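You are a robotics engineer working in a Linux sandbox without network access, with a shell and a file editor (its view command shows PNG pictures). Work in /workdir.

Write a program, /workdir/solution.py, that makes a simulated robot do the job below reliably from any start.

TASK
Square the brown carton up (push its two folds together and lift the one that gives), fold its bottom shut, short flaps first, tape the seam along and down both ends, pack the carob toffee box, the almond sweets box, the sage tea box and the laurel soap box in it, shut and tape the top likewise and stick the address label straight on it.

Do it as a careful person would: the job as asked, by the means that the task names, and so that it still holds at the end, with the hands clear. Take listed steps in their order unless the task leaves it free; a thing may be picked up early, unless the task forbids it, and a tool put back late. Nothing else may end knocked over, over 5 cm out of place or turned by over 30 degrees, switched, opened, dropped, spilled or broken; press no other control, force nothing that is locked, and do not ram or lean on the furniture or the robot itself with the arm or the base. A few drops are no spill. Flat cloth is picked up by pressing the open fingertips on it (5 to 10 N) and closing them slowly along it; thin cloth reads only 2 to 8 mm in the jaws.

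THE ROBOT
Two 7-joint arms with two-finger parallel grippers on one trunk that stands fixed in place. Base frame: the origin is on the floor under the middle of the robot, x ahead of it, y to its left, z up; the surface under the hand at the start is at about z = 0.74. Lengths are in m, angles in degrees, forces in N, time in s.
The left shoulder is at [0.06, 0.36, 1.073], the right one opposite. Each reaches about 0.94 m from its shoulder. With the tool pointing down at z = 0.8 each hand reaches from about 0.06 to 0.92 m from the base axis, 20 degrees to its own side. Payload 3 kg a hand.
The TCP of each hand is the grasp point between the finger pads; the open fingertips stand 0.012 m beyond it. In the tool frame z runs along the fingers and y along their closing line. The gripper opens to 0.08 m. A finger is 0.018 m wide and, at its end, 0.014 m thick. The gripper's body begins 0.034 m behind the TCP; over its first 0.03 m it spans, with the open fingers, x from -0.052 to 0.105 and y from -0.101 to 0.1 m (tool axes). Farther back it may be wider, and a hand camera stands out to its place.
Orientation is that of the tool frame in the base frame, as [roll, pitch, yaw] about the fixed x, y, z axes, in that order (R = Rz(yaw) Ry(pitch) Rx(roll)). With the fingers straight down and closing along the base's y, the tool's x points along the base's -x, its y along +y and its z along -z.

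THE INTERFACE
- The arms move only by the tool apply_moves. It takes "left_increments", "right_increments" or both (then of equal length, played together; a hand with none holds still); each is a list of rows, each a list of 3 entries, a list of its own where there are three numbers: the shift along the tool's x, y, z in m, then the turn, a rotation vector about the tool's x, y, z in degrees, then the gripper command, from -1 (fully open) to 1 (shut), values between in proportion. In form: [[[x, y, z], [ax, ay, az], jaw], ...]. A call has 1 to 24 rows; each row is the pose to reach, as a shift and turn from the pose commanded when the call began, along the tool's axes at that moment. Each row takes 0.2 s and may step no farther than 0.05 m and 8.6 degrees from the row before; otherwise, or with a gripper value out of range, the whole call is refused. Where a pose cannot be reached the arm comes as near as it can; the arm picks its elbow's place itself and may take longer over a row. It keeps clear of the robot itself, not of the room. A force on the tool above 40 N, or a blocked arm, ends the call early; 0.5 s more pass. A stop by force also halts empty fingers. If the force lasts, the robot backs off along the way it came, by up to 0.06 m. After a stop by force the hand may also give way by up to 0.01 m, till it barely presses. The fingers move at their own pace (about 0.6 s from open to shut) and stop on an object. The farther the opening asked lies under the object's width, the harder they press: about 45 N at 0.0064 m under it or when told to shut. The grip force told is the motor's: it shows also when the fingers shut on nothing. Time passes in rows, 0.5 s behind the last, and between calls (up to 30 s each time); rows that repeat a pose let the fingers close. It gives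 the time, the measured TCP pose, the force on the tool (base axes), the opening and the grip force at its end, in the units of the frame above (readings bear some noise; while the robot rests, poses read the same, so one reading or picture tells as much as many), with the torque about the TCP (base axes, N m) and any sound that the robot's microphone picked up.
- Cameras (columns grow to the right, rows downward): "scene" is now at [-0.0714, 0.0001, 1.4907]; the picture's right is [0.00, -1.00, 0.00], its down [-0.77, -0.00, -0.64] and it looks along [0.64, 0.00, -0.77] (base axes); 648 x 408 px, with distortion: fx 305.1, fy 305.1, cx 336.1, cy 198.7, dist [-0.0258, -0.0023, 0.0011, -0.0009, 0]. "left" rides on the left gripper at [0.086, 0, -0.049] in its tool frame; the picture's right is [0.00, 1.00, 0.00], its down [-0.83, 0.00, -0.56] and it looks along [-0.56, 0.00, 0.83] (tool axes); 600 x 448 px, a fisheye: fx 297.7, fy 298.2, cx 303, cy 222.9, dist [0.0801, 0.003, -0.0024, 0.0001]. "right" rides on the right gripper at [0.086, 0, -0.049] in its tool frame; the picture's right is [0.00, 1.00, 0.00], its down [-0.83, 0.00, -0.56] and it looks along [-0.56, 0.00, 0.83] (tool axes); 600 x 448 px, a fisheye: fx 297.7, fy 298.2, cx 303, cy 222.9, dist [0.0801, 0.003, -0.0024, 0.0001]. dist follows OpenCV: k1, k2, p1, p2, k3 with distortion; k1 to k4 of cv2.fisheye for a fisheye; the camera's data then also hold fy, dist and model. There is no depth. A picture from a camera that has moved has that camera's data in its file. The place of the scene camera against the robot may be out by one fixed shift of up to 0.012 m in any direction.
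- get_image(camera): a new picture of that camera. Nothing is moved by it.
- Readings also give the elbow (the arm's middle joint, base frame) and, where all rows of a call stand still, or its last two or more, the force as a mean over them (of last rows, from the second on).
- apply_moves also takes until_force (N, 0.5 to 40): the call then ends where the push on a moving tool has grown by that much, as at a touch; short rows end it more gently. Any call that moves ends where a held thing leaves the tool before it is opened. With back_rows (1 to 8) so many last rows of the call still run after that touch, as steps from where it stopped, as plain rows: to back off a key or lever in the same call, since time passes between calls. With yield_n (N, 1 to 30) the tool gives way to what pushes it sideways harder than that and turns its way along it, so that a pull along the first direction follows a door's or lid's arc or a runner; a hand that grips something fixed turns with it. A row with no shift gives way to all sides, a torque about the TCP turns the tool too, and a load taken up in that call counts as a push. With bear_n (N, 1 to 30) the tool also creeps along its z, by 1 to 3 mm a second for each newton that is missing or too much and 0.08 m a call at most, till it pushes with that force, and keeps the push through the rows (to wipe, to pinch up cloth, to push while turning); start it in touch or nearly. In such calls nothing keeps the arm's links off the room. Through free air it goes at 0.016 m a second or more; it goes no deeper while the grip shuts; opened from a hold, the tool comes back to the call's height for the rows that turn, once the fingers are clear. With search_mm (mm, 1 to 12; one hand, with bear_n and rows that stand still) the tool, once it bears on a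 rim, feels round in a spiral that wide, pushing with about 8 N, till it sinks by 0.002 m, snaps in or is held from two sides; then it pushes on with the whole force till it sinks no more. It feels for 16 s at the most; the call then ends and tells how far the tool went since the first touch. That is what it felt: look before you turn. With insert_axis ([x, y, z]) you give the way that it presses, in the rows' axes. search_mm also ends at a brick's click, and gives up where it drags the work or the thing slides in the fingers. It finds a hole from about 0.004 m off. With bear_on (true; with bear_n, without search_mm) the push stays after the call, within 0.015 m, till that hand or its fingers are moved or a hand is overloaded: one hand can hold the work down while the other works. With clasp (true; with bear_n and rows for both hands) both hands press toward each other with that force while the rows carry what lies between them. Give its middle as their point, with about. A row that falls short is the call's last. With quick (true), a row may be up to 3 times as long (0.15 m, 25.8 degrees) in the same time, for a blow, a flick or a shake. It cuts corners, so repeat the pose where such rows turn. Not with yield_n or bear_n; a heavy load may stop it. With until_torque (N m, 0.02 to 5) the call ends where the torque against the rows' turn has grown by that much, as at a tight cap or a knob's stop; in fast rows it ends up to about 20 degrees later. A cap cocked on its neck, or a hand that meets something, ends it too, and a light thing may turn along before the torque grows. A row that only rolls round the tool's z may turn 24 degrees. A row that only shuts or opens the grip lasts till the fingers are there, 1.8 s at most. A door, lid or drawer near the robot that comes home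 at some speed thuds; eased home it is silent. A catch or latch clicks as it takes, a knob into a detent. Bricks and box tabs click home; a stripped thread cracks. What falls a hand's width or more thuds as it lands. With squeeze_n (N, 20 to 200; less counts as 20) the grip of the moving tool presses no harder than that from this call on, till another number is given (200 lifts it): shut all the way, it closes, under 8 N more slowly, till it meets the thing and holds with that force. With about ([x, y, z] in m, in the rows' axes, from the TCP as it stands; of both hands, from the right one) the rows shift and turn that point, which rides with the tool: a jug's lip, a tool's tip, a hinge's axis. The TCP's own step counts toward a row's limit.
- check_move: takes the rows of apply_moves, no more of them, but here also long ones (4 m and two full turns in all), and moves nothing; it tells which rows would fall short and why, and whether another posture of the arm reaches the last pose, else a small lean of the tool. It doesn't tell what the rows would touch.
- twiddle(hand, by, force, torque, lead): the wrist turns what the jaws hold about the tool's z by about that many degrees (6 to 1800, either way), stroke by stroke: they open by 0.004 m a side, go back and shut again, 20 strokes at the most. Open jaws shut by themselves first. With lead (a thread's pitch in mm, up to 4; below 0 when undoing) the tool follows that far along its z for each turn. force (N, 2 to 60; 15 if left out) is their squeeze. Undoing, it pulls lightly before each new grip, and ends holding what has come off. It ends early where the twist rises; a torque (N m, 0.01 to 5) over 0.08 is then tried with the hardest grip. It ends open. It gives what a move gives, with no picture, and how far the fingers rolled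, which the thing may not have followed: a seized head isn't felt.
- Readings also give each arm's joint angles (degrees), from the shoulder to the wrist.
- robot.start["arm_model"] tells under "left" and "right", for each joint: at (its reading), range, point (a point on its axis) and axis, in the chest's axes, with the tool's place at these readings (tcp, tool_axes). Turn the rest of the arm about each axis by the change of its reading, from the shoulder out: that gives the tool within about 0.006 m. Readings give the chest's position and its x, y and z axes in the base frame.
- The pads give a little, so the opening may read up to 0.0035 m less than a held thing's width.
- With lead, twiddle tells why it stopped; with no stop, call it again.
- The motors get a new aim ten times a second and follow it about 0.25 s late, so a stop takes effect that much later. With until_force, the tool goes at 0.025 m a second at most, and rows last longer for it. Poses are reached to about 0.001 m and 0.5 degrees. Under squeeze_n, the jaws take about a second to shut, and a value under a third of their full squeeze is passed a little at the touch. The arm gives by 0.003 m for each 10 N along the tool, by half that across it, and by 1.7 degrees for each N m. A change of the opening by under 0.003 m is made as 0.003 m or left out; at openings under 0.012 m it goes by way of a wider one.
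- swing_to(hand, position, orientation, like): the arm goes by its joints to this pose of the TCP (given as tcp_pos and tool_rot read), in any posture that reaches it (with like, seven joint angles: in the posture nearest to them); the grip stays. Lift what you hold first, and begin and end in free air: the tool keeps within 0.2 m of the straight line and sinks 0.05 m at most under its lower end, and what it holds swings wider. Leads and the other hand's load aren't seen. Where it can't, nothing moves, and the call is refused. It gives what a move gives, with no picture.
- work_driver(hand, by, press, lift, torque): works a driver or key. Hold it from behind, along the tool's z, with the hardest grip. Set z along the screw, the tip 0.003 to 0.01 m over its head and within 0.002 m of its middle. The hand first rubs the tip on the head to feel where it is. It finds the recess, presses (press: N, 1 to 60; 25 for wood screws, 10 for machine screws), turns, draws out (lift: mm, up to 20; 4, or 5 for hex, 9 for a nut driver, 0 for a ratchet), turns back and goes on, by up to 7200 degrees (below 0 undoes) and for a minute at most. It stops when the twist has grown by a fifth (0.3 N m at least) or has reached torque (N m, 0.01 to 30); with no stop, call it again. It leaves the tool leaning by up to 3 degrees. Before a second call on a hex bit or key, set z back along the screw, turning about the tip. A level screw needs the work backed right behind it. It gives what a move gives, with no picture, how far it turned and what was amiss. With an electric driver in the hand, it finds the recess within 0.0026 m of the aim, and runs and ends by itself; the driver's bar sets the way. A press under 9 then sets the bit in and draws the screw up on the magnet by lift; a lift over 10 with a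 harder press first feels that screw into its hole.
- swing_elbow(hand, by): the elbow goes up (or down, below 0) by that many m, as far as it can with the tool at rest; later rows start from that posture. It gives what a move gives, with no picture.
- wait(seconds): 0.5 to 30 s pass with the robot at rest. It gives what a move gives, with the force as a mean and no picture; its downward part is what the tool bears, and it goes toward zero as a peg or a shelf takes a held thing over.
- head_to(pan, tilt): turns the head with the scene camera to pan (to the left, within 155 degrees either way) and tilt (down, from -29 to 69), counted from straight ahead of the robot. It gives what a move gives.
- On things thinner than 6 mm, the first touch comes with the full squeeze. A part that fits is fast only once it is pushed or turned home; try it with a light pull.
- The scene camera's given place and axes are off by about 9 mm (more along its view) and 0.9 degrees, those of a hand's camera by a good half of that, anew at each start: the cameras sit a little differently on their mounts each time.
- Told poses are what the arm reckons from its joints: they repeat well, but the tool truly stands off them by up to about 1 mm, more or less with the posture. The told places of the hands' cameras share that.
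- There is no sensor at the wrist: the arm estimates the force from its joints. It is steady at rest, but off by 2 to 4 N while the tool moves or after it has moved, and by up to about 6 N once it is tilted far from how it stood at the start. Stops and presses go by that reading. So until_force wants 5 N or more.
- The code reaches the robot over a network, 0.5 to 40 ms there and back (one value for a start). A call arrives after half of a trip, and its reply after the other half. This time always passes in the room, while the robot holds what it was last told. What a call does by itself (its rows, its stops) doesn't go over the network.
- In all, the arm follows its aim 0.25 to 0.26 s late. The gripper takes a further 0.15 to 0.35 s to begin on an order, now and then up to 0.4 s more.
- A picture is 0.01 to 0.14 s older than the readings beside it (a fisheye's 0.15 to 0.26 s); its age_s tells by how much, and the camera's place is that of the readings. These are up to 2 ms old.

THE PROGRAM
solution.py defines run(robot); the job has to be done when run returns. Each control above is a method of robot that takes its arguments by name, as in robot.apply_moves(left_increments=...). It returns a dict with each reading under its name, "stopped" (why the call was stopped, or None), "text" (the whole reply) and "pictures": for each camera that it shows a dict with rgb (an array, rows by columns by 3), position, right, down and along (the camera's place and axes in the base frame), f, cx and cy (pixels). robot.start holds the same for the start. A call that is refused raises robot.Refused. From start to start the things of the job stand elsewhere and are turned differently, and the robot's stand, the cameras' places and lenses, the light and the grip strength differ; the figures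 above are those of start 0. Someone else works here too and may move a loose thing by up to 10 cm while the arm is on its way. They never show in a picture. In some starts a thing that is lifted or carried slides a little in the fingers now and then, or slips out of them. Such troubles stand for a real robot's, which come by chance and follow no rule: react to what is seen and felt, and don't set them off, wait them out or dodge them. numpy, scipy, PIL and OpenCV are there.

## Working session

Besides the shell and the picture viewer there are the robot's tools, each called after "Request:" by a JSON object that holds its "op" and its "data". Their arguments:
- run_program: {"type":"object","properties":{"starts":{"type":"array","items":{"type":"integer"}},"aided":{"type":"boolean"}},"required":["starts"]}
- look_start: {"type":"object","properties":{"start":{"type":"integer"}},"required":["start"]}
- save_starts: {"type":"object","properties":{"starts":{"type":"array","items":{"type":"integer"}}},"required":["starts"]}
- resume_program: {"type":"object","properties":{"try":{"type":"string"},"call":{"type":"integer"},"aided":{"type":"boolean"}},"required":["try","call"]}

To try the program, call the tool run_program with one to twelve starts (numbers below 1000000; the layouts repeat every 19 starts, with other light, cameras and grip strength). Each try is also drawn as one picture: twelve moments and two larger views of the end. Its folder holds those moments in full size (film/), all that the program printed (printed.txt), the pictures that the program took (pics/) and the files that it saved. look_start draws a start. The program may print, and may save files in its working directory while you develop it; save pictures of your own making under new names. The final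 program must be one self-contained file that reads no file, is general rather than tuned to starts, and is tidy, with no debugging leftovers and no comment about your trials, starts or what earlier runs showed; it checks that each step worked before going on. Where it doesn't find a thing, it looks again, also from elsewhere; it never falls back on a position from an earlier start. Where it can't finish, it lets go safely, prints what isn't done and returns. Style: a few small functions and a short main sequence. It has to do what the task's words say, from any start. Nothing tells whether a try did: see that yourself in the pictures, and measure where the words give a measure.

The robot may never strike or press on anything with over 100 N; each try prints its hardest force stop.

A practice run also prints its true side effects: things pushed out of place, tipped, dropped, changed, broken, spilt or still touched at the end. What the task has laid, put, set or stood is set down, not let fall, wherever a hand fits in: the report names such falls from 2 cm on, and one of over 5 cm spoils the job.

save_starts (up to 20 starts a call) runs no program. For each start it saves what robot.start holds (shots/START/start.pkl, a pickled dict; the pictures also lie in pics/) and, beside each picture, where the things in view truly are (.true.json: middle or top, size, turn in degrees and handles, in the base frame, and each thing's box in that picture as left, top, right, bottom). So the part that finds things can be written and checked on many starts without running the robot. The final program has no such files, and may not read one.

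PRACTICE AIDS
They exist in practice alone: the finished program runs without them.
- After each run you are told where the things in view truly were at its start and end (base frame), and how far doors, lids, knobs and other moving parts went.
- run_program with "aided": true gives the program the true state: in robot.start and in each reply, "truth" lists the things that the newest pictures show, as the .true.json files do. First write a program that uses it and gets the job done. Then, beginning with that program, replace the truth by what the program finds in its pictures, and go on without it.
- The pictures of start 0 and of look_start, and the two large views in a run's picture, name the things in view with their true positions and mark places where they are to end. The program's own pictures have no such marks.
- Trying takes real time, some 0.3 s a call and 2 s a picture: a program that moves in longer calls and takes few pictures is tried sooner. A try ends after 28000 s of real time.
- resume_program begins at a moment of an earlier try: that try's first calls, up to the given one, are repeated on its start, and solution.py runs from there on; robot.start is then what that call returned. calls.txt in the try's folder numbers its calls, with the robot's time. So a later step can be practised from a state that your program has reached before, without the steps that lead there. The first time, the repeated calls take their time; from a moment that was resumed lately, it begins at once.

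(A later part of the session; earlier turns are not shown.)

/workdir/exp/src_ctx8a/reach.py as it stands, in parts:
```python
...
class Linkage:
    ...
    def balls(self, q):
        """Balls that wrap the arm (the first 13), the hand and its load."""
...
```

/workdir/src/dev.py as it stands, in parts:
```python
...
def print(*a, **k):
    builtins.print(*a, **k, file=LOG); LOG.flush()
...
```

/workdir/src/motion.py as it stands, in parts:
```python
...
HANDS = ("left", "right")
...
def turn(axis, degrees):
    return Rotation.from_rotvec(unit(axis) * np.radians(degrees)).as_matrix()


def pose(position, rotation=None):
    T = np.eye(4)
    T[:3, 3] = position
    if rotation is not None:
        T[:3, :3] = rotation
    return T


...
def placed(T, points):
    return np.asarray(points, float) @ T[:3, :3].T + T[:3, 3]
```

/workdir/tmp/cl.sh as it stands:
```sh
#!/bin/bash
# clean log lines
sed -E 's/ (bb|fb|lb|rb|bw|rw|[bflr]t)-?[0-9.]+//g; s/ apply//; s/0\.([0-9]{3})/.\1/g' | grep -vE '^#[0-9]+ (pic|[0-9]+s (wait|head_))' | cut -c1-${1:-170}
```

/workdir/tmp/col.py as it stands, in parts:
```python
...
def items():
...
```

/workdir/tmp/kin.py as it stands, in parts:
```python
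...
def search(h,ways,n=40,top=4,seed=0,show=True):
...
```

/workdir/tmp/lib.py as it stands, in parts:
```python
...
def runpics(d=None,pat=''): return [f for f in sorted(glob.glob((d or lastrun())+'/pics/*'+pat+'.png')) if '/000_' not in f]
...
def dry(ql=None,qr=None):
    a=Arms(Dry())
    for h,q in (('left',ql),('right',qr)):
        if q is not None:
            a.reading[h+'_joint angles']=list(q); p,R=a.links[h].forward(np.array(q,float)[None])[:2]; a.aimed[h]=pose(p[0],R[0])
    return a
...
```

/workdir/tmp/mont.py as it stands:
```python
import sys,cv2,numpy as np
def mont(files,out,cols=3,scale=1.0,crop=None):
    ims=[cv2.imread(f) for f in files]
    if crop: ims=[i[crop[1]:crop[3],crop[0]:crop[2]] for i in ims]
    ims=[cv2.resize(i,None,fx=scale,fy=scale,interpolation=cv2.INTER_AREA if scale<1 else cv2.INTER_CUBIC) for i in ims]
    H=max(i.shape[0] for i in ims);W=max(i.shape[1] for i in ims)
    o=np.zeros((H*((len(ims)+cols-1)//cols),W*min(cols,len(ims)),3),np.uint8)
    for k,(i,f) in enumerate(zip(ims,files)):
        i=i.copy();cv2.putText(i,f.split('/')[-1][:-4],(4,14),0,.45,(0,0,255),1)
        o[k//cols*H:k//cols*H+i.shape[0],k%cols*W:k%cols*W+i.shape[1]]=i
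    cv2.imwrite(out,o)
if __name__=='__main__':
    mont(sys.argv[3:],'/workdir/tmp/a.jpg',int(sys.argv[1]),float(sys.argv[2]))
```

```bash
cd /workdir && cat > tmp/b3.py <<'EOF'
exec(open('tmp/lib.py').read())
a=dry(); R=[]
for d in sorted(glob.glob('runs/06[0-9]_*')+glob.glob('runs/07*')):
    try: log=pickle.load(open(d+'/log.pkl','rb'))
    except Exception: continue
    for n,name,o in log:
        if name!='apply_moves': continue
        l,r=(a.links[h].balls(np.array(o[h+'_joint angles'])) for h in HANDS)
        D=np.linalg.norm(l[:,None,:3]-r[None,:,:3],axis=-1)-l[:,None,3]-r[None,:,3]; i,j=np.unravel_index(D.argmin(),D.shape)
        bad=any('other arm' in str(v) for k,v in o.items() if 'out of reach' in k)
        if D.min()<.022 or bad: R.append((bad,int(i),int(j),round(D.min(),3),d[5:],n))
print([r for r in R if r[0]])
import collections; m=collections.defaultdict(list)
for r in R:
    if not r[0]: m[r[1:3]].append(float(r[3]))
print({k:(len(v),min(v)) for k,v in sorted(m.items())})
EOF
python3 tmp/b3.py | sed 's/np.float64//g'; for s in 17 12 18 3; do echo == $s; grep -A60 'STEP 7' runs/075_start$s/log.txt | grep -v '^#' | grep 'grip\|FAILED\|note tape' | cut -c1-110 | head -12; done
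```

```text
[(True, 18, 5, (-0.019), '061_start10', 2), (True, 8, 10, (0.005), '064_start5', 71), (True, 8, 10, (0.005), '064_start5', 74), (True, 8, 10, (0.004), '064_start5', 77), (True, 10, 9, (0.011), '067_start0', 80), (True, 11, 9, (0.012), '067_start0', 81), (True, 11, 9, (0.011), '067_start0', 84), (True, 11, 9, (0.015), '075_start1', 125), (True, 11, 9, (0.015), '075_start1', 126), (True, 10, 9, (0.011), '075_start1', 129)]
{(8, 10): (2, 0.004), (9, 10): (3, 0.013), (9, 11): (8, 0.011), (9, 18): (3, 0.016), (10, 5): (40, 0.007), (10, 8): (6, 0.017), (10, 9): (20, 0.008), (11, 5): (8, 0.016), (11, 9): (20, 0.012), (11, 13): (21, 0.014), (11, 20): (2, 0.014), (13, 20): (1, 0.01), (16, 20): (1, 0.014), (18, 6): (4, -0.008), (18, 13): (1, 0.021), (19, 13): (1, 0.018), (20, 20): (104, 0.008), (22, 20): (1, 0.017), (23, 13): (1, 0.02)}
== 17
  note tape g (0.514,-0.633,12) err[2 0] 0.7
  grip [-16 17 -100] ry-41 true [-30 17 17] ry21
  FAILED the tape gun has slid in the hand tape:1634 at_carton:1343 approach:1337 <lambda>:1343 look_at_grip:1
  note tape g (0.514,-0.634,11) err[0 -0] 0.5
  note tape g (0.515,-0.634,12) err[1 -0] 0.8
== 12
  note tape g (0.636,-0.580,-10) err[-2 2] 0.6
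  grip [-27 17 -53] ry-15 true [-34 18 19] ry21
  FAILED the tape gun has slid in the hand tape:1634 at_carton:1343 approach:1337 <lambda>:1343 look_at_grip:1
  note tape g (0.638,-0.578,-10) err[-1 2] 0.4
  note tape g (0.638,-0.578,-10) err[-1 2] 0.5
== 18
  note tape g (0.549,-0.570,8) err[-1 -3] 0.3
  grip [-32 17 -6] ry7 true [-33 17 16] ry17
  FAILED the tape gun has slid in the hand tape:1634 at_carton:1343 approach:1337 <lambda>:1343 look_at_grip:1
  FAILED a move was stopped (stopped in row 9 (right hand): the held thing left the tool; the commanded pose i
== 3
  note tape g (0.442,-0.555,10) err[-2 1] 0.5
  grip [-35 17 -0] ry-10 true [-36 18 -1] ry-8
```

```bash
cd /workdir && cat > tmp/b4.py <<'EOF'
exec(open('tmp/lib.py').read())
def gun(run,a=0,b=9999):
    for n,name,o in pickle.load(open(f'runs/{run}/log.pkl','rb')):
        t=[t for t in o.get('truth',[]) if t['name']=='red tape gun']
        if a<=n<=b and 't' in o and .012<o['right_gripper_width']<.03 and o['right_gripper_force']>10:
            T=pose(o['right_tcp_pos'],Rotation.from_euler('xyz',o['right_tool_rot'],degrees=True).as_matrix()); s=''
            if t: c,h=placed(np.linalg.inv(T),[t[0]['centre'],t[0]['handles'][0]]); s='%s ry%.0f'%((c*1000).round(),np.degrees(np.arctan2((c-h)[2],(h-c)[0])))
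            print(n,round(o['t']),name[:5],np.round(o['right_tcp_pos'],2),np.round(o['right_tool_rot']),'w%.1f f%.0f'%(o['right_gripper_width']*1000,o['right_gripper_force']),s)
if __name__=='__main__': gun(sys.argv[1],*map(int,sys.argv[2:]))
EOF
python3 tmp/b4.py 075_start17 | head -22; python3 tmp/b4.py 075_start12 | head -12; for s in 14 16 17 15 1 6 8 9 11 12 18 3; do echo -n "$s: "; grep ' bench' runs/075_start$s/log.txt | tr '\n' ' '; grep -m1 -o 'choose_opening.*' runs/075_start$s/log.txt; done
```

```text
279 441 apply [ 0.48 -0.66  0.77] [-180.   -9. -169.] w21.8 f22 [-33.  17.  -1.] ry-9
280 442 apply [ 0.48 -0.66  0.81] [-180.   -9. -169.] w21.8 f22 [-33.  17.  -0.] ry-8
281 445 apply [ 0.48 -0.66  0.97] [-180.   -9. -169.] w21.8 f22 [-30.  17.  18.] ry21
282 453 apply [ 0.5  -0.56  1.21] [ 170.  -26. -176.] w21.8 f22 [-30.  17.  18.] ry21
283 458 apply [ 0.58 -0.21  1.21] [  72.  -85. -121.] w21.8 f22 [-30.  17.  17.] ry21
284 460 apply [ 0.59 -0.17  1.18] [  1. -81. -54.] w21.8 f22 [-30.  17.  17.] ry21
285 462 apply [ 0.59 -0.17  1.18] [  1. -81. -54.] w21.8 f22 [-30.  17.  17.] ry21
286 463 wait [ 0.59 -0.17  1.18] [  1. -81. -54.] w21.8 f22 [-30.  17.  17.] ry21
288 465 apply [ 0.59 -0.17  1.18] [  1. -81. -54.] w21.8 f22 [-30.  17.  17.] ry21
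289 466 apply [ 0.59 -0.17  1.18] [  1. -81. -54.] w21.8 f22 [-30.  17.  17.] ry21
290 467 wait [ 0.59 -0.17  1.18] [  1. -81. -54.] w21.8 f22 [-30.  17.  17.] ry21
291 472 apply [ 0.52 -0.48  1.21] [ 164.  -39. -180.] w21.8 f22 [-30.  17.  17.] ry21
292 478 apply [ 0.48 -0.66  1.04] [ 180.   -9. -168.] w21.8 f22 [-30.  18.  18.] ry21
293 479 apply [ 0.48 -0.66  0.97] [ 180.   -9. -168.] w21.8 f23 [-30.  17.  18.] ry20
294 480 wait [ 0.48 -0.66  0.97] [ 180.   -9. -168.] w21.8 f22 [-30.  17.  18.] ry21
295 483 apply [ 0.48 -0.66  0.81] [-180.   -9. -169.] w21.8 f22 [-32.  17.  10.] ry3
296 486 apply [ 0.48 -0.66  0.78] [-180.   -9. -169.] w21.8 f22 [-35.  17.   3.] ry-9
310 508 apply [ 0.48 -0.66  0.77] [ 180.   -9. -168.] w21.8 f22 [-33.  17.  -1.] ry-9
311 510 apply [ 0.48 -0.66  0.81] [ 180.  -10. -168.] w21.8 f22 [-33.  17.   2.] ry-5
312 513 apply [ 0.48 -0.66  0.97] [ 180.   -9. -168.] w21.8 f22 [-31.  17.  15.] ry16
313 519 apply [ 0.48 -0.66  1.21] [-180.   -9. -168.] w21.8 f22 [-31.  16.  15.] ry16
314 523 swing [ 0.53 -0.34  1.17] [ 173.  -78. -178.] w26.5 f22 [-32.  25.  18.] ry23
269 419 apply [ 0.6  -0.59  0.77] [180.  -9. 170.] w22.0 f21 [-37.  17.  -1.] ry-9
270 420 apply [ 0.6  -0.59  0.81] [180.  -9. 170.] w22.0 f21 [-37.  17.   7.] ry3
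271 423 apply [ 0.6  -0.59  0.97] [180.  -9. 170.] w22.0 f21 [-32.  17.  19.] ry21
272 429 apply [ 0.6  -0.59  1.21] [-180.   -9.  170.] w22.0 f21 [-33.  17.  20.] ry21
273 434 apply [ 0.6  -0.59  1.21] [-180.   -9.  170.] w22.0 f21 [-32.  17.  19.] ry21
274 440 apply [ 0.6  -0.59  1.21] [-180.   -9.  170.] w22.0 f21 [-33.  16.  19.] ry21
275 443 apply [ 0.52 -0.4   1.21] [180.  -9. 170.] w22.0 f21 [-33.  17.  19.] ry21
276 446 apply [ 0.52 -0.4   1.21] [-180.   -9.  170.] w22.0 f21 [-33.  17.  19.] ry21
277 451 swing [ 0.64 -0.13  1.21] [-50. -76. -11.] w22.0 f20 [-33.  17.  19.] ry21
278 452 apply [ 0.64 -0.13  1.18] [-51. -76. -10.] w22.0 f21 [-33.  18.  19.] ry21
279 458 apply [ 0.64 -0.13  1.18] [-51. -76. -10.] w22.0 f20 [-34.  18.  19.] ry21
280 462 apply [ 0.64 -0.13  1.18] [-51. -76. -10.] w22.0 f22 [-34.  18.  19.] ry21
14:   bench (0.360,-0.080,-109) lean -15 of -15 23s choose_opening (0.400,-0.250,-92) 9s
16:   bench (0.400,-0.180,-138) lean -8 of -8 21s choose_opening (0.460,-0.115,-85) 9s
17:   bench (0.440,-0.280,-143) lean 0 of -32 60s choose_opening (0.400,-0.280,-78) 7s
15:   bench (0.440,-0.280,-149) lean -2 of -2 25s choose_opening (0.400,-0.250,-85) 9s
1:   bench (0.480,-0.240,-161) lean -21 of -21 24s choose_opening (0.480,-0.220,-85) 9s
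6:   bench (0.500,-0.240,-154) lean -11 of -11 20s choose_opening (0.520,-0.235,-85) 8s
8:   bench (0.420,-0.180,-138) lean 0 of -32 25s choose_opening (0.440,-0.145,-78) 9s
9:   bench (0.420,-0.100,-138) lean -8 of -8 22s choose_opening (0.420,-0.025,-85) 10s
11:   bench (0.440,-0.200,-143) lean 0 of -22 24s choose_opening (0.400,-0.115,-78) 8s
12:   bench (0.460,-0.240,-149) lean -32 of -32 25s choose_opening (0.520,-0.220,-85) 9s
18:   bench (0.460,-0.220,-143) lean -32 of -32 23s choose_opening (0.460,-0.190,-85) 9s
3:   bench (0.400,-0.200,-126) lean -11 of -32 26s choose_opening (0.380,-0.160,-78) 10s
```

```bash
cd /workdir && python3 - <<'EOF'
exec(open('tmp/lib.py').read())
for s in (14,16,17,15,1,6,8,9,11,12,18,3):
    log=pickle.load(open(f'runs/075_start{s}/log.pkl','rb')); st=pickle.load(open(f'runs/075_start{s}/state02.pkl','rb'))
    o=[l[2] for l in log if l[0]<=st['call'] and 't' in l[2]][-1]; print(s,o['right_gripper_force'],end='; ')
EOF
echo; awk '/STEP 7/,/STEP 8/' runs/075_start3/log.txt | tmp/cl.sh 120 | tail -n +14 | head -70
```

```text
14 29.6; 16 31.1; 17 16.8; 15 32.6; 1 28.3; 6 30.5; 8 21.4; 9 31.1; 11 28.1; 12 16.6; 18 16.1; 3 18.9; 
  enter right True dq [ 0  0 -1  0  0  0  0] [-22  35  48  91  62 114  72]
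#297 511s L[.365 -.243 1.042] F[-2.1 0.1 -2.6] w12
  ready 0 / 1 3.27 r2l0 2s
  grip [-35 17 -0] ry-10 true [-36 18 -1] ry-8
  look bottom (.402,-.180,-125) [89 42 86 48 86] sh0.99 err[-2 2] yaw0.1 tilt90 lw88 0s
#302 515s L[.363 -.240 .944] F[1.5 0.6 4.8] w70 lw87.4
#303 516s L[.364 -.240 .923] F[1.0 0.9 12.7] w69
#304 519s R[.524 -.018 1.024] F[3.2 -2.3 -4.0] w22
#305 520s R[.518 -.025 1.024] F[4.1 -1.3 -4.4] w22
  push 0.0 [-130 -0 -52] C [402 -180 908]
#306 521s R[.517 -.027 1.024] F[3.3 -1.8 -3.7] w22
  push -0.5 [-128 0 -52] C [402 -180 908]
#307 522s R[.516 -.029 1.024] F[5.0 -3.4 -4.8] w22
  push -0.4 [-126 0 -52] C [402 -180 908]
#308 523s R[.515 -.030 1.023] F[4.4 -2.8 -4.8] w22
  push 0.2 [-124 0 -52] C [402 -180 908]
#309 523s R[.513 -.032 1.024] F[3.8 -2.8 -4.8] w22
  push -0.1 [-122 0 -52] C [402 -180 908]
#310 524s R[.512 -.034 1.024] F[3.4 -2.1 -4.1] w22
  push 0.2 [-120 0 -52] C [402 -180 908]
#311 525s R[.511 -.036 1.024] F[3.4 -2.6 -4.3] w22
  push 0.4 [-118 0 -52] C [402 -180 908]
#312 526s R[.510 -.037 1.023] F[3.4 -3.0 -4.9] w22
  push 0.6 [-116 0 -52] C [402 -180 908]
#313 526s R[.509 -.038 1.024] F[5.2 -1.2 -4.3] w22
  push 2.2 [-114 0 -52] C [402 -180 908]
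#314 527s R[.509 -.040 1.024] F[4.7 0.4 -3.8] w22
  push 3.1 [-112 0 -52] C [402 -180 908]
#315 528s R[.507 -.041 1.024] F[5.1 0.2 -4.7] w22
  push 3.3 [-110 0 -52] C [402 -180 908]
#316 528s R[.507 -.043 1.024] F[5.9 2.3 -4.4] w22
  push 5.8 [-108 0 -52] C [402 -180 908]
#317 529s R[.505 -.045 1.023] F[5.9 1.3 -4.7] w22
  push 5.8 [-106 0 -52] C [402 -180 908]
#318 530s R[.504 -.046 1.024] F[6.6 1.7 -4.6] w23
  push 7.1 [-104 0 -52] C [402 -180 908]
#319 532s R[.504 -.046 1.049] F[4.9 0.7 -5.9] w23 heard: rip
#320 533s R[.504 -.047 1.067] F[4.7 0.1 -5.0] w23 heard: rip
  push 6.1 [-110 0 -8] C [398 -185 908]
#321 534s R[.504 -.047 1.072] F[6.3 0.1 -5.6] w23
  push 5.4 [-110 0 -4] C [398 -185 908]
#322 535s R[.504 -.047 1.075] F[5.7 0.1 -6.1] w23
  push 5.7 [-110 0 0] C [398 -185 908]
#323 536s R[.504 -.046 1.080] F[5.1 -1.0 -4.4] w23
  push 5.0 [-110 0 4] C [398 -185 908]
#324 537s R[.504 -.046 1.084] F[2.9 -0.7 -2.9] w23
  push 3.6 [-110 0 8] C [398 -185 908]
#325 538s R[.504 -.047 1.087] F[4.5 -1.4 -3.9] w22
  push 2.8 [-110 0 12] C [398 -185 908]
#326 541s R[.474 -.088 1.103] F[4.0 -1.9 -4.5] w22
  push 0.0 [-92 0 21] C [398 -185 904]
#327 542s R[.474 -.087 1.101] F[3.1 -2.4 -4.4] w22
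  push 0.5 [-92 0 19] C [398 -185 904]
#328 542s R[.474 -.087 1.099] F[3.7 -1.6 -3.5] w22
  push 1.1 [-92 0 18] C [398 -185 904]
#329 543s R[.475 -.087 1.100] F[3.6 -0.7 3.5] w22 heard: rip
  push 6.8 [-92 0 16] C [398 -185 904]
#330 544s R[.461 -.105 1.099] F[3.5 -0.7 6.7] w22 heard: rip
#331 548s L[.195 -.130 .972] F[0.7 -0.6 -1.2] w70 lw87.5
#332 552s R[.354 -.259 1.103] F[4.5 -0.3 8.6] w22 heard: rip, rip, rip
#333 557s L[.393 -.109 .971] F[1.0 0.0 -1.5] w70 lw87.5
#334 558s L[.434 -.139 .931] F[-1.1 0.5 -1.7] w70 lw87.5
#335 560s L[.434 -.139 .923] F[-0.9 1.0 11.9] w70 lw87.5
#336 565s R[.278 -.369 1.069] F[3.0 -2.2 -4.6] w22 lw87.5
#337 568s R[.258 -.398 1.023] F[2.4 -1.7 -4.8] w22 lw87.4
#338 569s R[.259 -.397 1.023] F[4.1 -2.2 -4.5] w22 lw87.4
  push 0.0 [121 0 -12] C [398 -186 908]
#339 569s R[.260 -.395 1.023] F[2.4 -1.7 -3.9] w22 lw87.4
  push -0.0 [119 0 -12] C [398 -186 908]
#340 570s R[.262 -.394 1.023] F[2.0 -1.1 -3.2] w22 lw87.4
```

```bash
cd /workdir && cat >> tmp/lib.py <<'EOF'
def pics(run):
    d='/workdir/runs/'+run; log=pickle.load(open(d+'/log.pkl','rb')); ns=[l[0] for l in log if l[1]=='get_image']; return dict(zip(ns,runpics(d)[-len(ns):]))
EOF
python3 - <<'EOF'
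exec(open('tmp/lib.py').read())
P=pics('075_start17'); Q=pics('075_start3'); print([(n,f[-9:]) for n,f in P.items() if 270<n<300]); print([(n,f[-9:]) for n,f in Q.items() if 280<n<302])
a=[f for n,f in P.items() if 270<n<290 and 'right' in f]; b=[f for n,f in Q.items() if 295<n<302]
os.system('python3 tmp/mont.py 3 .9 '+' '.join(a[-2:]+b[:3]))
log=pickle.load(open('runs/075_start3/log.pkl','rb'))
for n,name,o in log:
    if 283<n<296 and 't' in o: print(n,np.round(o['right_tcp_pos'],3),np.round(o['right_tool_rot']),o['right_force'],o['right_torque'],o['right_gripper_width'])
EOF
grep -n -B12 'does not stick' runs/075_start12/log.txt | tmp/cl.sh 140 | head -16; grep ' grip' runs/075_start12/log.txt
```

```text
[(271, 'right.png'), (272, 'scene.png'), (275, 'right.png'), (287, 'right.png')]
[(282, '_left.png'), (283, 'right.png'), (284, 'scene.png'), (287, 'right.png'), (299, 'right.png'), (300, '_left.png'), (301, 'scene.png')]
285 [ 0.471 -0.563  0.943] [ 180.   -9. -171.] [1.3, 0.2, -0.5] [0.07, 0.22, -0.16] 0.012
286 [ 0.471 -0.563  0.943] [ 180.   -9. -171.] [-0.3, 0.3, 0.0] [0.06, -0.06, -0.03] 0.012
288 [ 0.411 -0.577  0.863] [ 180.   -9. -170.] [0.7, 1.3, -0.5] [-0.17, 0.19, -0.04] 0.0602
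289 [ 0.411 -0.577  0.823] [ 180.   -9. -170.] [-0.5, 0.3, -1.0] [0.14, -0.09, -0.18] 0.0602
290 [ 0.411 -0.578  0.773] [ 180.   -9. -170.] [-0.7, 1.3, -1.7] [0.05, -0.14, -0.06] 0.0602
291 [ 0.411 -0.578  0.773] [ 180.   -9. -170.] [-1.3, 0.8, 1.7] [0.32, 0.1, 0.15] 0.022
292 [ 0.41  -0.578  0.813] [-180.   -9. -170.] [0.1, -0.8, -5.7] [0.02, 0.25, -0.04] 0.022
293 [ 0.41  -0.579  0.97 ] [ 180.   -9. -170.] [0.5, 0.8, -6.0] [-0.22, 0.03, -0.18] 0.022
294 [ 0.411 -0.578  1.214] [-180.   -9. -170.] [-0.9, -0.5, -5.2] [0.17, 0.19, 0.04] 0.022
295 [ 0.513 -0.033  1.214] [-20. -80. -15.] [2.2, -2.6, -4.9] [0.02, 0.08, 0.07] 0.022
492-#364 628s R[.656 -.114 1.017] F[3.7 4.7 -2.8] w23
493-  push 7.3 [-108 0 -26] C [457 -229 908]
494-#365 628s R[.654 -.115 1.016] F[4.4 4.8 -3.9] w23
495-  push 8.9 [-106 0 -26] C [457 -229 908]
496-#366 629s R[.652 -.116 1.016] F[3.4 4.9 -3.5] w23
497-  push 10.0 [-104 0 -26] C [457 -229 908]
498-#367 630s R[.651 -.117 1.016] F[4.2 4.1 -3.8] w24
499-  push 11.8 [-102 0 -26] C [457 -229 908]
500-#368 631s R[.649 -.118 1.017] F[3.7 4.1 -4.1] w24
501-  push 11.8 [-100 0 -26] C [457 -229 908]
502-#369 631s R[.647 -.118 1.016] F[4.4 3.1 -4.3] w24
503-  push 12.7 [-98 0 -26] C [457 -229 908]
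504:  FAILED the tape does not stick run:1814 insist:1392 tape:1635 lay:1605 ['3.47 l0r0'] [0.98, 0.97, 0.92, 1.0]
505:the tape does not stick
  grip [-27 17 -53] ry-15 true [-34 18 19] ry21
  grip [-27 17 -54] ry-15 true [-32 17 18] ry22
  grip [-35 17 -5] ry-12 true [-35 17 -2] ry-9
  grip [-27 17 -55] ry-15 true [-33 17 18] ry21
```

View /workdir/tmp/a.jpg

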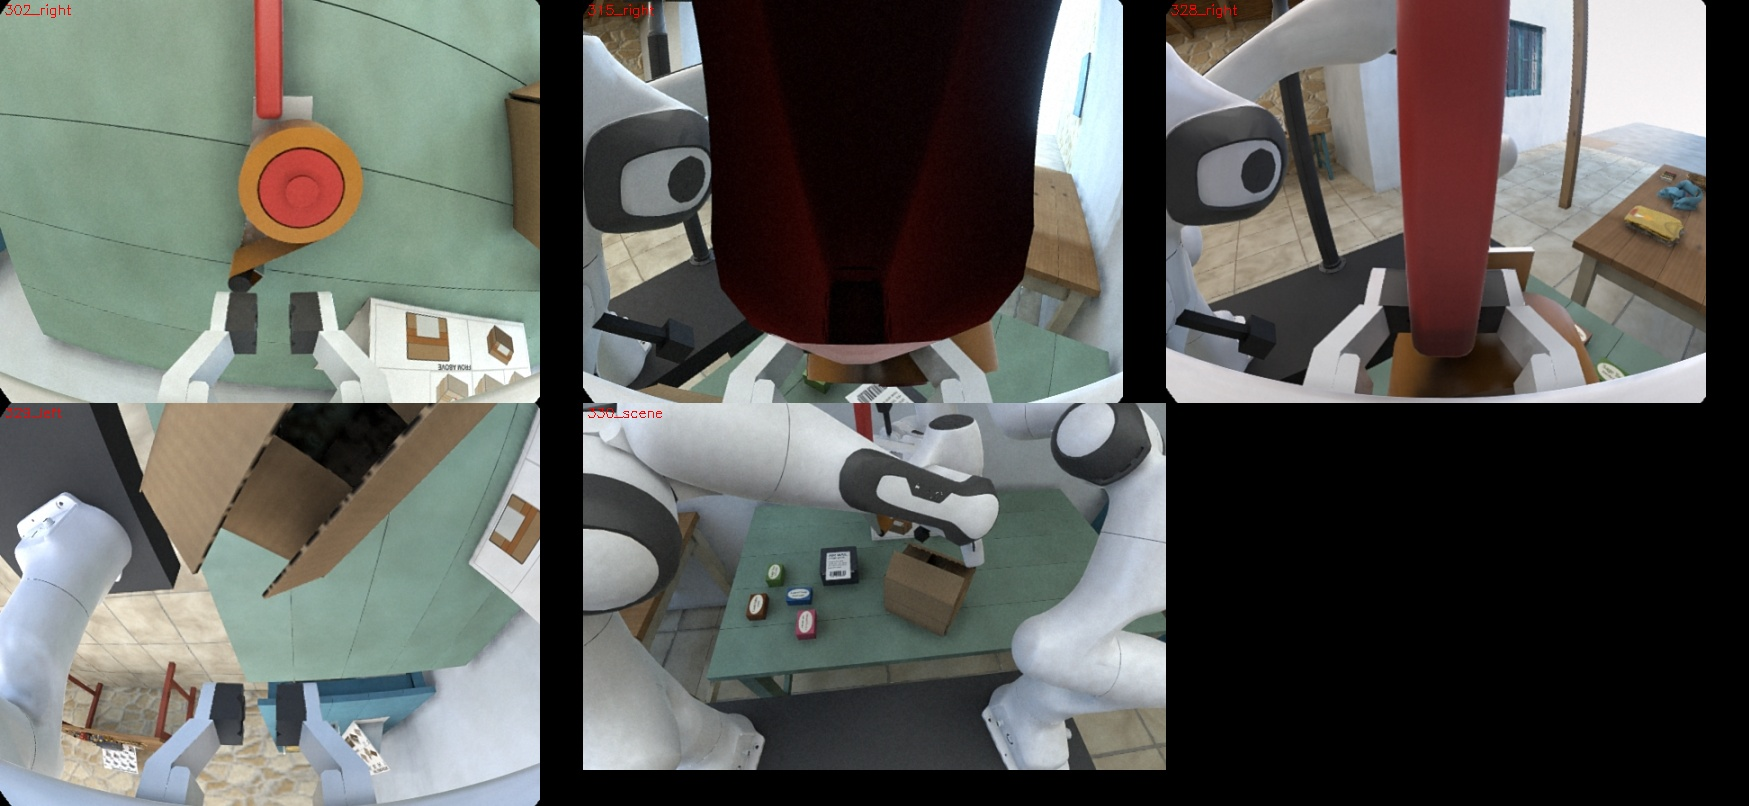

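```bash
cd /workdir && cat > tmp/b5.py <<'EOF'
exec(open('tmp/lib.py').read())
import re
def wall(run,lo=0,hi=9999):
    log={n:(name,o) for n,name,o in pickle.load(open(f'runs/{run}/log.pkl','rb'))}; L=open(f'runs/{run}/log.txt').read().split('\n'); n=0; rest=None
    for l in L:
        m=re.match(r'#(\d+) ',l)
        if m: n=int(m[1])
        if l.startswith('  look'): yaw=float(re.search(r'\(.*,.*,(-?\d+)\)',l)[1]); R=turn(Z,yaw)
        if not lo<=n<=hi: continue
        if m and 'apply' in l and ' R[' in l and 'right_force' in log[n][1]:
            o=log[n][1]; T=pose(o['right_tcp_pos'],Rotation.from_euler('xyz',o['right_tool_rot'],degrees=True).as_matrix()); t=[t for t in o.get('truth',[]) if t['name']=='red tape gun']; s=''
            if t: c,h=placed(np.linalg.inv(T),[t[0]['centre'],t[0]['handles'][0]]); s='pry%.1f ry%.0f'%(np.degrees(np.arctan2((c-h)[1],(h-c)[0]))-10.4,np.degrees(np.arctan2((c-h)[2],(h-c)[0])))
            print('\n',n,(np.array(o['right_force'])@R).round(1),'Tn %.2f'%(np.array(o['right_torque'])@R)[1],'w%.1f f%.0f'%(o['right_gripper_width']*1000,o['right_gripper_force']),s,o.get('heard',''),end='')
        if l.startswith('  push'): print(l.split(' C')[0],end='')
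if __name__=='__main__': wall(sys.argv[1],*map(int,sys.argv[2:]))
EOF
python3 tmp/b5.py 075_start12 349 370; echo; python3 tmp/b5.py 075_start3 311 322;  python3 tmp/b5.py 075_start3 342 358
```

```text
 349 [-1.7 -2.1 -2.9] Tn -0.29 w22.0 f21 pry-0.1 ry-9 
 350 [-1.2 -3.6 -3.7] Tn -0.32 w22.0 f21 pry-0.2 ry-9   push 0.0 [-130 -0 -52]
 351 [-1.1 -2.  -3. ] Tn -0.32 w22.0 f21 pry0.4 ry-8   push 0.0 [-128 -0 -52]
 352 [-1.1 -2.3 -1.6] Tn -0.31 w22.0 f22 pry0.2 ry-8   push 0.1 [-126 -0 -52]
 353 [-1.2 -1.7 -1.5] Tn -0.30 w22.0 f21 pry0.2 ry-9   push 0.1 [-124 -0 -52]
 354 [-1.  -2.  -2.7] Tn -0.13 w22.0 f21 pry-0.1 ry-9   push 1.0 [-122 -0 -52]
 355 [-0.5 -1.9 -2.7] Tn -0.19 w22.0 f21 pry0.7 ry-9   push 0.5 [-120 0 -52]
 356 [-0.3 -2.  -3.2] Tn -0.11 w22.0 f21 pry-0.1 ry-9   push 1.0 [-118 0 -52]
 357 [-1.7 -1.3 -3. ] Tn -0.18 w22.0 f21 pry0.2 ry-8   push 0.9 [-116 0 -52]
 358 [-2.7 -2.5 -2.7] Tn -0.06 w22.0 f21 pry0.6 ry-8   push 1.9 [-114 0 -52]
 359 [-3.9 -2.6 -2.6] Tn 0.14 w22.0 f21 pry0.6 ry-9   push 3.3 [-112 0 -52]
 360 [-4.4 -3.1 -3.2] Tn 0.21 w22.0 f21 pry0.7 ry-8   push 3.8 [-110 0 -52]
 361 [-3.6 -2.5 -2.8] Tn 0.23 w22.3 f22 pry1.3 ry-9   push 4.9 [-108 0 -52]
 362 [-3.6 -2.5 -2.5] Tn 0.27 w22.7 f21 pry2.1 ry-8   push 6.8 [-106 0 -52]
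 363 [-4.8 -2.  -3.8] Tn 0.21 w22.7 f21 pry2.4 ry-8   push 6.7 [-110 -0 -26]
 364 [-5.6 -2.2 -2.8] Tn 0.29 w22.7 f21 pry3.1 ry-8   push 7.3 [-108 0 -26]
 365 [-6.2 -2.  -3.9] Tn 0.32 w23.0 f21 pry4.1 ry-9   push 8.9 [-106 0 -26]
 366 [-5.4 -2.5 -3.5] Tn 0.26 w23.4 f21 pry4.5 ry-8   push 10.0 [-104 0 -26]
 367 [-5.7 -1.5 -3.8] Tn 0.29 w23.8 f20 pry5.8 ry-8   push 11.8 [-102 0 -26]
 368 [-5.3 -1.7 -4.1] Tn 0.31 w23.8 f21 pry6.4 ry-9   push 11.8 [-100 0 -26]
 369 [-5.4 -0.5 -4.3] Tn 0.24 w24.1 f21 pry7.6 ry-8   push 12.7 [-98 0 -26]

 311 [ 0.2  4.3 -4.3] Tn 0.06 w22.0 f24 pry0.2 ry-9   push 0.4 [-118 0 -52]
 312 [ 0.5  4.5 -4.9] Tn 0.10 w22.0 f24 pry0.2 ry-9   push 0.6 [-116 0 -52]
 313 [-2.   4.9 -4.3] Tn 0.34 w22.0 f24 pry0.5 ry-9   push 2.2 [-114 0 -52]
 314 [-3.   3.6 -3.8] Tn 0.49 w22.0 f24 pry0.2 ry-9   push 3.1 [-112 0 -52]
 315 [-3.1  4.1 -4.7] Tn 0.52 w22.0 f24 pry1.0 ry-8   push 3.3 [-110 0 -52]
 316 [-5.3  3.5 -4.4] Tn 0.78 w22.2 f23 pry1.8 ry-8   push 5.8 [-108 0 -52]
 317 [-4.4  4.1 -4.7] Tn 0.66 w22.4 f24 pry1.7 ry-8   push 5.8 [-106 0 -52]
 318 [-5.2  4.4 -4.6] Tn 0.75 w22.6 f24 pry2.6 ry-8   push 7.1 [-104 0 -52]
 319 [-3.4  3.6 -5.9] Tn 0.72 w22.6 f24 pry2.7 ry-8 rip
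 320 [-2.8  3.8 -5. ] Tn 0.62 w22.6 f24 pry3.5 ry-9 rip  push 6.1 [-110 0 -8]
 321 [-3.7  5.1 -5.6] Tn 0.45 w22.6 f24 pry3.6 ry-9   push 5.4 [-110 0 -4]
 322 [-3.4  4.6 -6.1] Tn 0.51 w22.6 f24 pry3.2 ry-8   push 5.7 [-110 0 0]
 342 [-1.1  3.3 -4.9] Tn -0.46 w22.0 f24 pry-0.4 ry-9   push 0.4 [113 0 -12]
 343 [-0.4  2.3 -4.5] Tn -0.28 w22.0 f24 pry0.2 ry-9   push -0.4 [111 0 -12]
 344 [-0.2  3.9 -4.4] Tn -0.31 w22.0 f24 pry-0.3 ry-9   push -0.2 [109 0 -12]
 345 [ 3.   4.6 -4.5] Tn -0.34 w22.0 f24 pry-0.2 ry-9   push 0.8 [107 0 -12]
 346 [ 3.9  3.5 -4.4] Tn -0.48 w22.0 f24 pry-0.6 ry-9   push 1.9 [105 0 -12]
 347 [ 4.3  2.5 -3.7] Tn -0.61 w22.2 f24 pry-0.9 ry-9 rip  push 3.5 [103 0 -12]
 348 [ 3.4  3.4 -4.2] Tn -0.63 w22.4 f24 pry-1.9 ry-10   push 4.1 [101 0 -12]
 349 [ 3.6  2.9 -5.4] Tn -0.71 w22.8 f24 pry-2.7 ry-9   push 6.3 [99 0 -12]
 350 [ 4.   4.3 -5. ] Tn -0.72 w23.2 f24 pry-3.9 ry-9   push 8.0 [97 0 -12]
 351 [ 4.9  3.9 -4.3] Tn -0.67 w23.2 f24 pry-3.3 ry-9 rip
 352 [9.2 3.8 0.5] Tn -0.60 w23.2 f25 pry-4.4 ry-9 snap
 353 [-0.6  4.2 -4.8] Tn -0.08 w22.4 f24 pry-1.6 ry-9 
 358 [ 0.2  0.  -4.8] Tn -0.21 w22.0 f24 pry0.0 ry-7 
```

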